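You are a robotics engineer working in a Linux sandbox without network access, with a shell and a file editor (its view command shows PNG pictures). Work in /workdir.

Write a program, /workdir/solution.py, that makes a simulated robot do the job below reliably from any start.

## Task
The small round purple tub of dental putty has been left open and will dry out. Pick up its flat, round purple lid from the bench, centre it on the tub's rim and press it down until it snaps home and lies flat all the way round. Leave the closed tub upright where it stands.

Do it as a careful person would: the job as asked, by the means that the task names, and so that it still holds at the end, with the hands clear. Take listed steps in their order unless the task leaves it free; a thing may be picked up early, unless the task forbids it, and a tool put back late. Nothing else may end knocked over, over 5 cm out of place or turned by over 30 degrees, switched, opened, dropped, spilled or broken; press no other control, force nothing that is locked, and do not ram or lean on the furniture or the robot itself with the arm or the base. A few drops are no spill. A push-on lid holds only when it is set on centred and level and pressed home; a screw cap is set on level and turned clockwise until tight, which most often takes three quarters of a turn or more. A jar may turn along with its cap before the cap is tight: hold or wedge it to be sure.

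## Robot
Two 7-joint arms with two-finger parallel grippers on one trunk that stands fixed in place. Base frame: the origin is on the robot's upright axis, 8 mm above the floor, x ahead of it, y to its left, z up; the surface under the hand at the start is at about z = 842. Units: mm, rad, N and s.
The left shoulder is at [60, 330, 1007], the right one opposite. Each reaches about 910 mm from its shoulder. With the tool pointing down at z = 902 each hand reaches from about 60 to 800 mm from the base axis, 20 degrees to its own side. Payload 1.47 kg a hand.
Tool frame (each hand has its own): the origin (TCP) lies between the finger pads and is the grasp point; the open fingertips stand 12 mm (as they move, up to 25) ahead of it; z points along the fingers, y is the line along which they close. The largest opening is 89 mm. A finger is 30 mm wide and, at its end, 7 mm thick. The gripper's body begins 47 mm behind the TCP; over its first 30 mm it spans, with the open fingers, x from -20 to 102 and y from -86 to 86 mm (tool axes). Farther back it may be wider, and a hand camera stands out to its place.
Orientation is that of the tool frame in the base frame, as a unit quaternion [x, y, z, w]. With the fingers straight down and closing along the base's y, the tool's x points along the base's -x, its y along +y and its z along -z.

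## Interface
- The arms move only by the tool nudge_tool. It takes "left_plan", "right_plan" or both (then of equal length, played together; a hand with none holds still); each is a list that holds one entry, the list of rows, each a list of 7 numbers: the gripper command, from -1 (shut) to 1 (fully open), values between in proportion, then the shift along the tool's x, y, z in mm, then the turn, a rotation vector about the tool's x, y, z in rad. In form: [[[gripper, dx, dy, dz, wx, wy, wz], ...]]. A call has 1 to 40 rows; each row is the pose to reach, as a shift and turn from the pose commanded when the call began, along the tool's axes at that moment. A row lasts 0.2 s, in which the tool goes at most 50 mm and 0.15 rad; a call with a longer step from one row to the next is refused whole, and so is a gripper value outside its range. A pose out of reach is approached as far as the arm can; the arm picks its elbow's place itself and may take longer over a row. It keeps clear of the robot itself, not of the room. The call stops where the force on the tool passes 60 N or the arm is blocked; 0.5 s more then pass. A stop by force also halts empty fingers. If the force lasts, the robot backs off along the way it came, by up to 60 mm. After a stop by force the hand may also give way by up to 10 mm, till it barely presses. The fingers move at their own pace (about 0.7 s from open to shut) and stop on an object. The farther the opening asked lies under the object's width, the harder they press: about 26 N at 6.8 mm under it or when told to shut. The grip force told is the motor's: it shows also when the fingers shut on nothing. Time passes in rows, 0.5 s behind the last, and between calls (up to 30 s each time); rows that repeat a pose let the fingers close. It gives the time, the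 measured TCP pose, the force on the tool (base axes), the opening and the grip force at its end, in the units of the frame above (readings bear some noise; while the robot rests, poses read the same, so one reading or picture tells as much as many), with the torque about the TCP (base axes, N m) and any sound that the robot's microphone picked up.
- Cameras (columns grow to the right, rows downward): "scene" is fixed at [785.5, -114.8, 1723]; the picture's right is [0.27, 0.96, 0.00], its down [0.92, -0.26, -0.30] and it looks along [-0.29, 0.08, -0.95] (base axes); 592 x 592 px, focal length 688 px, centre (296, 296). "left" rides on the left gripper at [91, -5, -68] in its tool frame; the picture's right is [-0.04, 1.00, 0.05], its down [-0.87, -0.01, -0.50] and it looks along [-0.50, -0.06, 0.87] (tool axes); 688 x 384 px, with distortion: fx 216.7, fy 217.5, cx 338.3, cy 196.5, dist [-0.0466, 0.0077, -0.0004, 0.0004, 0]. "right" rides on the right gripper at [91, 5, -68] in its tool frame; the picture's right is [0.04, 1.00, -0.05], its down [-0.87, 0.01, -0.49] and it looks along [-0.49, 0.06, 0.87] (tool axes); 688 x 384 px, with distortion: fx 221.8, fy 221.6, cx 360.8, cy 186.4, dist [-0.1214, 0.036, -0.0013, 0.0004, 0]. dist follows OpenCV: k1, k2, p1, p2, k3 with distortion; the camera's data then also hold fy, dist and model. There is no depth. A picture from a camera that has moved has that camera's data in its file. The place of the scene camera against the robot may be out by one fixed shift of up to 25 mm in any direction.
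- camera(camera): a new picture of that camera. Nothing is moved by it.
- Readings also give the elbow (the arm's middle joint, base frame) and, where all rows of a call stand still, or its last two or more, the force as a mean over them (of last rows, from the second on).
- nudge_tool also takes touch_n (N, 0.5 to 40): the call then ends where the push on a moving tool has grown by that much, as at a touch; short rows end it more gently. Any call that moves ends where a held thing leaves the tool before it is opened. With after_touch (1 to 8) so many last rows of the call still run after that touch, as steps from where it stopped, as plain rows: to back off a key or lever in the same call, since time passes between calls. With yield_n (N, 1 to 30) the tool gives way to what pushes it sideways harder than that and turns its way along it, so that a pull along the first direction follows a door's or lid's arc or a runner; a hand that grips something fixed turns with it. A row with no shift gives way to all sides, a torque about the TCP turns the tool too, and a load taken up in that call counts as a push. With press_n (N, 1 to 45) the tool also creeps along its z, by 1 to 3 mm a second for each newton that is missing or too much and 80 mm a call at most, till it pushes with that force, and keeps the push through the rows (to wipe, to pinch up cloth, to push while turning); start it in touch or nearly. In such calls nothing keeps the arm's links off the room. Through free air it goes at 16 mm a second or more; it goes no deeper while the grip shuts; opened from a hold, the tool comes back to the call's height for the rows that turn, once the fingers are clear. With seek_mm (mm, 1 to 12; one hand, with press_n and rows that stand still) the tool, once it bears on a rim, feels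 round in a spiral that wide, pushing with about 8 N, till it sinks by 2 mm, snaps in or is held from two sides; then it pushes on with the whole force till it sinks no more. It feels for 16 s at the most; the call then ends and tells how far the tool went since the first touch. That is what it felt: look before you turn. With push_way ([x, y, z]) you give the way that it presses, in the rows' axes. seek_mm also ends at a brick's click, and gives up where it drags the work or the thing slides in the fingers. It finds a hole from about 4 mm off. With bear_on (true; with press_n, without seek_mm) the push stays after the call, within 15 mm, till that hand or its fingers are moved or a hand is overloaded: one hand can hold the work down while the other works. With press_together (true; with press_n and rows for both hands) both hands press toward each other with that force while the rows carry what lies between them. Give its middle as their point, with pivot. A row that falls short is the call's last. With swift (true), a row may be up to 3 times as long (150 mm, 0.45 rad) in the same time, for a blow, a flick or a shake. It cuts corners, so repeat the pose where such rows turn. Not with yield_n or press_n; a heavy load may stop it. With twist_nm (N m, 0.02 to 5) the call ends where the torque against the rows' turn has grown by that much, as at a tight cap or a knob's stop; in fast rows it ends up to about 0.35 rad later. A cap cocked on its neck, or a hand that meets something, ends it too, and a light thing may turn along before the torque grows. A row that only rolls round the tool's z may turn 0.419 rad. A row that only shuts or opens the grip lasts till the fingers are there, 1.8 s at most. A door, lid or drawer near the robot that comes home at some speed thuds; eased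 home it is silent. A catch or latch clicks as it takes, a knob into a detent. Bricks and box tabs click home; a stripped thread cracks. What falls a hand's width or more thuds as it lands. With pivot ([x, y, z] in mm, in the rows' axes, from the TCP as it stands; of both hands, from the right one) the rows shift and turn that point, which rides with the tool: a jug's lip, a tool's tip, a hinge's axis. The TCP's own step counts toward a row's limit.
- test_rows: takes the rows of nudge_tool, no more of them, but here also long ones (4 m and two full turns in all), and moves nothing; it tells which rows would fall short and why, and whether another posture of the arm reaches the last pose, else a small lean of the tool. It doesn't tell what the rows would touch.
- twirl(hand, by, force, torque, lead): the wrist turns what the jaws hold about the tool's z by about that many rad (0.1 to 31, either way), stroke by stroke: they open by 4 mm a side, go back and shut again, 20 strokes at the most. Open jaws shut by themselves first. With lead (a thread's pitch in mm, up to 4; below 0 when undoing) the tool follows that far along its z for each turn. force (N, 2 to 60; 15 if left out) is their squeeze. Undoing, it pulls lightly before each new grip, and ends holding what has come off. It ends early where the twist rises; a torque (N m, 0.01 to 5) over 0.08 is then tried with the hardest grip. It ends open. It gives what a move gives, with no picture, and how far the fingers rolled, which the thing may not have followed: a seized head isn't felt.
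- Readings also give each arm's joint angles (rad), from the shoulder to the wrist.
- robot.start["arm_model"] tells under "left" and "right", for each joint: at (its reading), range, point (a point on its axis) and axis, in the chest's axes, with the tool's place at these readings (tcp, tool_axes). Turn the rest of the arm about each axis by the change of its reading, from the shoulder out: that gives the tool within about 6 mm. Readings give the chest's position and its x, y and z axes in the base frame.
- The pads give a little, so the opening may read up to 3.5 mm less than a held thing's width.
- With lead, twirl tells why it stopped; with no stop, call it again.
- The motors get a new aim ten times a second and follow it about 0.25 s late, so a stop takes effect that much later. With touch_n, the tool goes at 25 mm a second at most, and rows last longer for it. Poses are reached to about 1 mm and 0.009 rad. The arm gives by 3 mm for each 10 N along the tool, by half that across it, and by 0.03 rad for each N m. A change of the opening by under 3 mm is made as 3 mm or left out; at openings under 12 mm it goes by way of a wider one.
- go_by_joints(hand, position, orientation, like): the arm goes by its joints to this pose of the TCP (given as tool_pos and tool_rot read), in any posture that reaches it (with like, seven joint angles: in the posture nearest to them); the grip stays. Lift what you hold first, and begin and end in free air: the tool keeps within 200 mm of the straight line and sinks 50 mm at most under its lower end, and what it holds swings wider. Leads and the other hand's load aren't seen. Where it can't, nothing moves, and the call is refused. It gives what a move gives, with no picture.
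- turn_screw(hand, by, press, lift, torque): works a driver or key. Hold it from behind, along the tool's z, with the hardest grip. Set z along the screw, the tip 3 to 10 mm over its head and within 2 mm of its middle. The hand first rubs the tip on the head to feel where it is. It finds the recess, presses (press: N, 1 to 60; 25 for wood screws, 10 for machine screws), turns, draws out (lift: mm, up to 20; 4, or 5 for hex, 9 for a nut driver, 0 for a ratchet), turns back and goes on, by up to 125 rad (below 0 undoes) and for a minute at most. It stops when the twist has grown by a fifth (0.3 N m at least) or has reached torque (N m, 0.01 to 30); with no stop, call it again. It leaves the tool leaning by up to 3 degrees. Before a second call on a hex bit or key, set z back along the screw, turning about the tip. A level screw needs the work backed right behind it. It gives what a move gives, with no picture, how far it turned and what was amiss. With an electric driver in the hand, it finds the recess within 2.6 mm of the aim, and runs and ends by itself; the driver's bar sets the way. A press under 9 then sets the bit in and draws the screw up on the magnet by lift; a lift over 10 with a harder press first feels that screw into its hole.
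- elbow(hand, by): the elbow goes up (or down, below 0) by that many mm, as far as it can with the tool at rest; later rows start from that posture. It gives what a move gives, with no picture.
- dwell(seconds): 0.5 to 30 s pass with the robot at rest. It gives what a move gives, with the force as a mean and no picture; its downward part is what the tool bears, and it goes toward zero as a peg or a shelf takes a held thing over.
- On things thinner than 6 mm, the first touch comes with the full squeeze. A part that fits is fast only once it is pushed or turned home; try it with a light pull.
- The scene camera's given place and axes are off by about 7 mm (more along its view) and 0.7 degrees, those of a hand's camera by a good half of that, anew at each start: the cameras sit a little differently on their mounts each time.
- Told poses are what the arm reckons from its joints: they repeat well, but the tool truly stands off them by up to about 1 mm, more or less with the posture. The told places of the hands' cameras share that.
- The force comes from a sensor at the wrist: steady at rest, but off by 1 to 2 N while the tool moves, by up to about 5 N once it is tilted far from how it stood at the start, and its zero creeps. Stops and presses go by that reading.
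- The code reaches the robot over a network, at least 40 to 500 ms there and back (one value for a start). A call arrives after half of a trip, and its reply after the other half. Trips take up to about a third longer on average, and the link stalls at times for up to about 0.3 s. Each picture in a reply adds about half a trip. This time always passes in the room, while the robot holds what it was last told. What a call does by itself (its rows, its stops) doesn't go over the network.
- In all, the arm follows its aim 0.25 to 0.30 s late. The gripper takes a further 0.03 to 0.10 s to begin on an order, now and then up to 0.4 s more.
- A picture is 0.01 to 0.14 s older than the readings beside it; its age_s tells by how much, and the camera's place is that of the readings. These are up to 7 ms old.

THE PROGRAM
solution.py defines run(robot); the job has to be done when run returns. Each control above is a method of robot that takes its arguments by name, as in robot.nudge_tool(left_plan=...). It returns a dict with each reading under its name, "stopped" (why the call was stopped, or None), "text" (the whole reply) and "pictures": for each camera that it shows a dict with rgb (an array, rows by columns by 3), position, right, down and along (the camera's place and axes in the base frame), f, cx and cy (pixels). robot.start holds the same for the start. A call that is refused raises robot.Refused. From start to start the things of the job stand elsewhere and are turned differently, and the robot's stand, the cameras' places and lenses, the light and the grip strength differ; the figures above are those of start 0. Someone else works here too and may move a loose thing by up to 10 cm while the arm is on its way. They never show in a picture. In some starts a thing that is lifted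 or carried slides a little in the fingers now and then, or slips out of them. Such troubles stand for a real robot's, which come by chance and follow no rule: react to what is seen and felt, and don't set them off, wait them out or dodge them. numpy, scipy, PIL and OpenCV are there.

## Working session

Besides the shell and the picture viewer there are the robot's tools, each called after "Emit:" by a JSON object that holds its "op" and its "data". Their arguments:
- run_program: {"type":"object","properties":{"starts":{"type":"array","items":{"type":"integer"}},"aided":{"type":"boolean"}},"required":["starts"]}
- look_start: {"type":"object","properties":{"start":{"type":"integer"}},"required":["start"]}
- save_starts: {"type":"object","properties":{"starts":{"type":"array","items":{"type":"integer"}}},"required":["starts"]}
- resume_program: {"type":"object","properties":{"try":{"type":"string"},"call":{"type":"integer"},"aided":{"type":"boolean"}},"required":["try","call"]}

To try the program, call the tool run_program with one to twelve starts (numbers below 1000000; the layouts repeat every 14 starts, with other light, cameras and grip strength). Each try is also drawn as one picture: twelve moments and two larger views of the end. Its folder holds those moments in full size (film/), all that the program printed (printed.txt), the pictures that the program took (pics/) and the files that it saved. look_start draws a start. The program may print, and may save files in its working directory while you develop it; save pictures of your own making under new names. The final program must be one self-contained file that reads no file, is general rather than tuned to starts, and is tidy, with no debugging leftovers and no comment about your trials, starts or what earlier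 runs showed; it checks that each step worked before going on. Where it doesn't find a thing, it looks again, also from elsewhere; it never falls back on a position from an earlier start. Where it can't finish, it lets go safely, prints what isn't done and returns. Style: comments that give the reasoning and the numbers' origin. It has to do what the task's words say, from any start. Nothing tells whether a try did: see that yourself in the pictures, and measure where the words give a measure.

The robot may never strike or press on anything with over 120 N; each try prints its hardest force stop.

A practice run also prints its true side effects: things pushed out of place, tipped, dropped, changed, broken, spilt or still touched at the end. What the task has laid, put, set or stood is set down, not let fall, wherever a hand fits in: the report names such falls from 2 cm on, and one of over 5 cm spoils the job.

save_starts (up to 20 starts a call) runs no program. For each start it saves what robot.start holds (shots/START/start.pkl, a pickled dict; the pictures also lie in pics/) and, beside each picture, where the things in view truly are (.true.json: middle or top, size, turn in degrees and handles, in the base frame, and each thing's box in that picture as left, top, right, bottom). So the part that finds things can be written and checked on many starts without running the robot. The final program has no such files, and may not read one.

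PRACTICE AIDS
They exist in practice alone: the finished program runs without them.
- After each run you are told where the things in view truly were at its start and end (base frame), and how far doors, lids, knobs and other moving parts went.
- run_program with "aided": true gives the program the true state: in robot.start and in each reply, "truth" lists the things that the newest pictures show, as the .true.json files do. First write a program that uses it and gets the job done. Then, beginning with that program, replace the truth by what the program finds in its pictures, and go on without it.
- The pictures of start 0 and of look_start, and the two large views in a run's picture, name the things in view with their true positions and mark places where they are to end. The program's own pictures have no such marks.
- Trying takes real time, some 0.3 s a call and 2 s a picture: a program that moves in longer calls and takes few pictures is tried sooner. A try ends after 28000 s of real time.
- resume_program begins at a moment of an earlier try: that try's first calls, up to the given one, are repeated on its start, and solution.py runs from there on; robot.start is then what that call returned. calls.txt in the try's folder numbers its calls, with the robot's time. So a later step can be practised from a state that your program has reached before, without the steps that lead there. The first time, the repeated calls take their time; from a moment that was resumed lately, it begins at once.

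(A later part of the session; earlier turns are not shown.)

Emit:
{"op": "run_program", "data": {"starts": [1012,1013]}}

```text
start 1012: the program ran to its end; ended at 80 s after 37 calls; force stops 0; side effects: none; picture: runs/031_start1012/film.png
truly, at the start (base frame, mm): putty tub middle [658.0, 74.0, 868.0], turned -44.0 degrees; end lamp lower arm middle [577.0, -253.0, 1130.0], turned to 0.0 degrees (shut -30.0, open 30.0); end lamp swivel middle [545.0, -273.0, 898.0], turned to 0.0 degrees (shut -70.0, open 70.0); syringe screw plunger middle [719.0, 278.0, 946.0], turned to -0.0 degrees (shut 0.0, open 360.0); syringe screw plunger middle [716.0, 312.0, 946.0], turned to -0.0 degrees (shut 0.0, open 360.0); dentine syringe middle [719.0, 278.0, 893.0], turned 103.0 degrees; syringe screw plunger middle [735.0, 313.0, 946.0], turned to -0.0 degrees (shut 0.0, open 360.0); dentine syringe middle [716.0, 312.0, 893.0], turned 99.0 degrees; end lamp upper arm middle [733.0, -153.0, 1353.0], turned to 0.0 degrees (shut -35.0, open 35.0); syringe screw plunger middle [758.0, 282.0, 946.0], turned to -0.0 degrees (shut 0.0, open 360.0); dentine syringe middle [735.0, 313.0, 893.0], turned 86.0 degrees; syringe screw plunger middle [754.0, 315.0, 946.0], turned to -0.0 degrees (shut 0.0, open 360.0)
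truly, at the end (base frame, mm): putty tub lid middle [659.0, 74.0, 888.0], turned 108.0 degrees; end lamp lower arm middle [577.0, -253.0, 1130.0], turned to 0.0 degrees (shut -30.0, open 30.0); end lamp swivel middle [545.0, -273.0, 898.0], turned to 0.0 degrees (shut -70.0, open 70.0); syringe screw plunger middle [719.0, 278.0, 946.0], turned to -0.0 degrees (shut 0.0, open 360.0); dentine syringe middle [719.0, 278.0, 893.0], turned 103.0 degrees; syringe screw plunger middle [716.0, 312.0, 946.0], turned to -0.0 degrees (shut 0.0, open 360.0); syringe screw plunger middle [758.0, 282.0, 946.0], turned to -0.0 degrees (shut 0.0, open 360.0); syringe cap middle [719.0, 278.0, 864.0], turned 103.0 degrees; dentine syringe middle [716.0, 312.0, 893.0], turned 99.0 degrees; dentine syringe middle [758.0, 282.0, 893.0], turned 101.0 degrees; syringe screw plunger middle [754.0, 315.0, 946.0], turned to -0.0 degrees (shut 0.0, open 360.0); dentine syringe rack middle [746.0, 298.0, 885.0], turned 96.0 degrees; dentine syringe middle [735.0, 313.0, 893.0], turned 86.0 degrees; syringe cap middle [716.0, 312.0, 864.0], turned 99.0 degrees; end lamp upper arm middle [733.0, -153.0, 1353.0], turned to 0.0 degrees (shut -35.0, open 35.0); loose tip cap middle [827.0, -115.0, 857.0], turned -104.0 degrees
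truly, parts that move: end lamp lower arm turns from -30 (shut) to 30 (open) degrees: 0 at the start, 0 to 0 on the way, 0 at the end; end lamp swivel turns from -70 (shut) to 70 (open) degrees: 0 at the start, 0 to 0 on the way, 0 at the end; syringe screw plunger turns from 0 (shut) to 360 (open) degrees: -0 at the start, -0 to -0 on the way, -0 at the end; syringe screw plunger turns from 0 (shut) to 360 (open) degrees: -0 at the start, -0 to -0 on the way, -0 at the end; syringe screw plunger turns from 0 (shut) to 360 (open) degrees: -0 at the start, -0 to -0 on the way, -0 at the end; end lamp upper arm turns from -35 (shut) to 35 (open) degrees: 0 at the start, 0 to 0 on the way, 0 at the end; syringe screw plunger turns from 0 (shut) to 360 (open) degrees: -0 at the start, -0 to -0 on the way, -0 at the end; syringe screw plunger turns from 0 (shut) to 360 (open) degrees: -0 at the start, -0 to -0 on the way, -0 at the end
The lid has snapped home and lies flat on the tub.

start 1013: the program ran to its end; ended at 70 s after 37 calls; force stops 0; side effects: none; picture: runs/031_start1013/film.png
truly, at the start (base frame, mm): putty tub middle [758.0, 98.0, 864.0], turned -144.0 degrees; end lamp lower arm middle [596.0, -250.0, 1125.0], turned to 0.0 degrees (shut -30.0, open 30.0); end lamp swivel middle [564.0, -270.0, 893.0], turned to 0.0 degrees (shut -70.0, open 70.0); syringe screw plunger middle [748.0, 278.0, 941.0], turned to 0.0 degrees (shut 0.0, open 360.0); syringe screw plunger middle [745.0, 312.0, 941.0], turned to 0.0 degrees (shut 0.0, open 360.0); dentine syringe middle [748.0, 278.0, 888.0], turned 102.0 degrees; syringe screw plunger middle [765.0, 313.0, 941.0], turned to 0.0 degrees (shut 0.0, open 360.0); dentine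 syringe middle [745.0, 312.0, 888.0], turned 98.0 degrees; syringe screw plunger middle [787.0, 281.0, 941.0], turned to 0.0 degrees (shut 0.0, open 360.0); syringe screw plunger middle [784.0, 315.0, 941.0], turned to 0.0 degrees (shut 0.0, open 360.0); dentine syringe middle [765.0, 313.0, 888.0], turned 85.0 degrees; syringe screw plunger middle [731.0, 417.0, 941.0], turned to -0.0 degrees (shut 0.0, open 360.0); dentine syringe rack middle [776.0, 297.0, 880.0], turned 95.0 degrees; syringe screw plunger middle [806.0, 282.0, 941.0], turned to 0.0 degrees (shut 0.0, open 360.0); dentine syringe middle [787.0, 281.0, 888.0], turned 100.0 degrees; syringe screw plunger middle [804.0, 316.0, 941.0], turned to 0.0 degrees (shut 0.0, open 360.0)
truly, at the end (base frame, mm): end lamp lower arm middle [596.0, -250.0, 1125.0], turned to 0.0 degrees (shut -30.0, open 30.0); putty tub lid middle [758.0, 97.0, 883.0], turned 104.0 degrees; end lamp swivel middle [564.0, -270.0, 893.0], turned to 0.0 degrees (shut -70.0, open 70.0); syringe screw plunger middle [748.0, 278.0, 941.0], turned to 0.0 degrees (shut 0.0, open 360.0); dentine syringe middle [748.0, 278.0, 888.0], turned 102.0 degrees; syringe screw plunger middle [745.0, 312.0, 941.0], turned to 0.0 degrees (shut 0.0, open 360.0); syringe screw plunger middle [787.0, 281.0, 941.0], turned to 0.0 degrees (shut 0.0, open 360.0); syringe cap middle [748.0, 278.0, 859.0], turned 102.0 degrees; syringe screw plunger middle [765.0, 313.0, 941.0], turned to 0.0 degrees (shut 0.0, open 360.0); dappen dish middle [849.0, -15.0, 855.0], turned 64.0 degrees; dentine syringe middle [745.0, 312.0, 888.0], turned 98.0 degrees; end lamp upper arm middle [754.0, -153.0, 1349.0], turned to 0.0 degrees (shut -35.0, open 35.0);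 dentine syringe middle [787.0, 281.0, 888.0], turned 100.0 degrees; syringe screw plunger middle [806.0, 282.0, 941.0], turned to 0.0 degrees (shut 0.0, open 360.0); syringe screw plunger middle [784.0, 315.0, 941.0], turned to 0.0 degrees (shut 0.0, open 360.0); dentine syringe rack middle [776.0, 297.0, 880.0], turned 95.0 degrees
truly, parts that move: end lamp lower arm turns from -30 (shut) to 30 (open) degrees: 0 at the start, 0 to 0 on the way, 0 at the end; end lamp swivel turns from -70 (shut) to 70 (open) degrees: 0 at the start, 0 to 0 on the way, 0 at the end; syringe screw plunger turns from 0 (shut) to 360 (open) degrees: 0 at the start, 0 to 0 on the way, 0 at the end; syringe screw plunger turns from 0 (shut) to 360 (open) degrees: 0 at the start, 0 to 0 on the way, 0 at the end; syringe screw plunger turns from 0 (shut) to 360 (open) degrees: 0 at the start, 0 to 0 on the way, 0 at the end; syringe screw plunger turns from 0 (shut) to 360 (open) degrees: 0 at the start, 0 to 0 on the way, 0 at the end; syringe screw plunger turns from 0 (shut) to 360 (open) degrees: 0 at the start, 0 to 0 on the way, 0 at the end; syringe screw plunger turns from 0 (shut) to 360 (open) degrees: -0 at the start, -0 to -0 on the way, -0 at the end
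The lid has snapped home and lies flat on the tub.
```

```bash
cd /workdir && python - <<'E'
import glob,cv2,numpy as np
ims=[]
for r in sorted(glob.glob('runs/03[01]_start*')):
    f=sorted(p for p in glob.glob(r+'/pics/*.png') if 'scene' not in p)[-1]
    im=cv2.imread(f); l=np.log(cv2.GaussianBlur(im,(0,0),2)+8.); b=l[...,0]-l[...,1]; b-=np.median(b)
    n,lab,st,c=cv2.connectedComponentsWithStats((b>.3).astype(np.uint8)); k=1+st[1:,4].argmax()
    t=cv2.resize(cv2.getRectSubPix(im,(130,130),tuple(map(float,c[k]))),None,fx=2,fy=2,interpolation=cv2.INTER_CUBIC)
    cv2.putText(t,r[-4:],(4,16),0,.55,(0,255,255),1); ims.append(t)
ims.append(0*ims[0])
cv2.imwrite('dev/final_lids.png',np.vstack([np.hstack(ims[i:i+5]) for i in (0,5,10)]))
E
cmp solution.py dev/main.py && cmp solution.py runs/031_start1013/solution.py && echo same; cat runs/03[01]*/printed.txt | sort | uniq -c
```

```text
same
      1 Setback: the lid has slipped out of the fingers.
     14 The lid has snapped home and lies flat on the tub.
```

View /workdir/dev/final_lids.png

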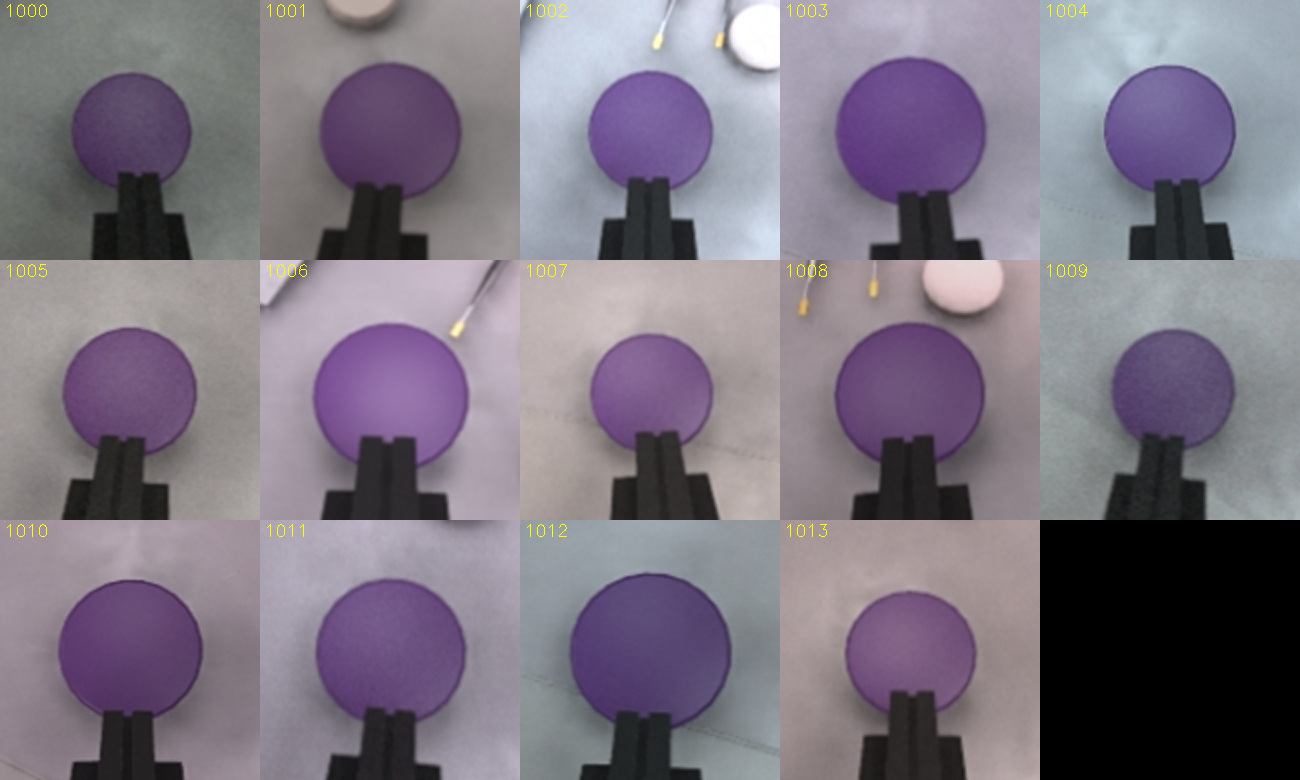

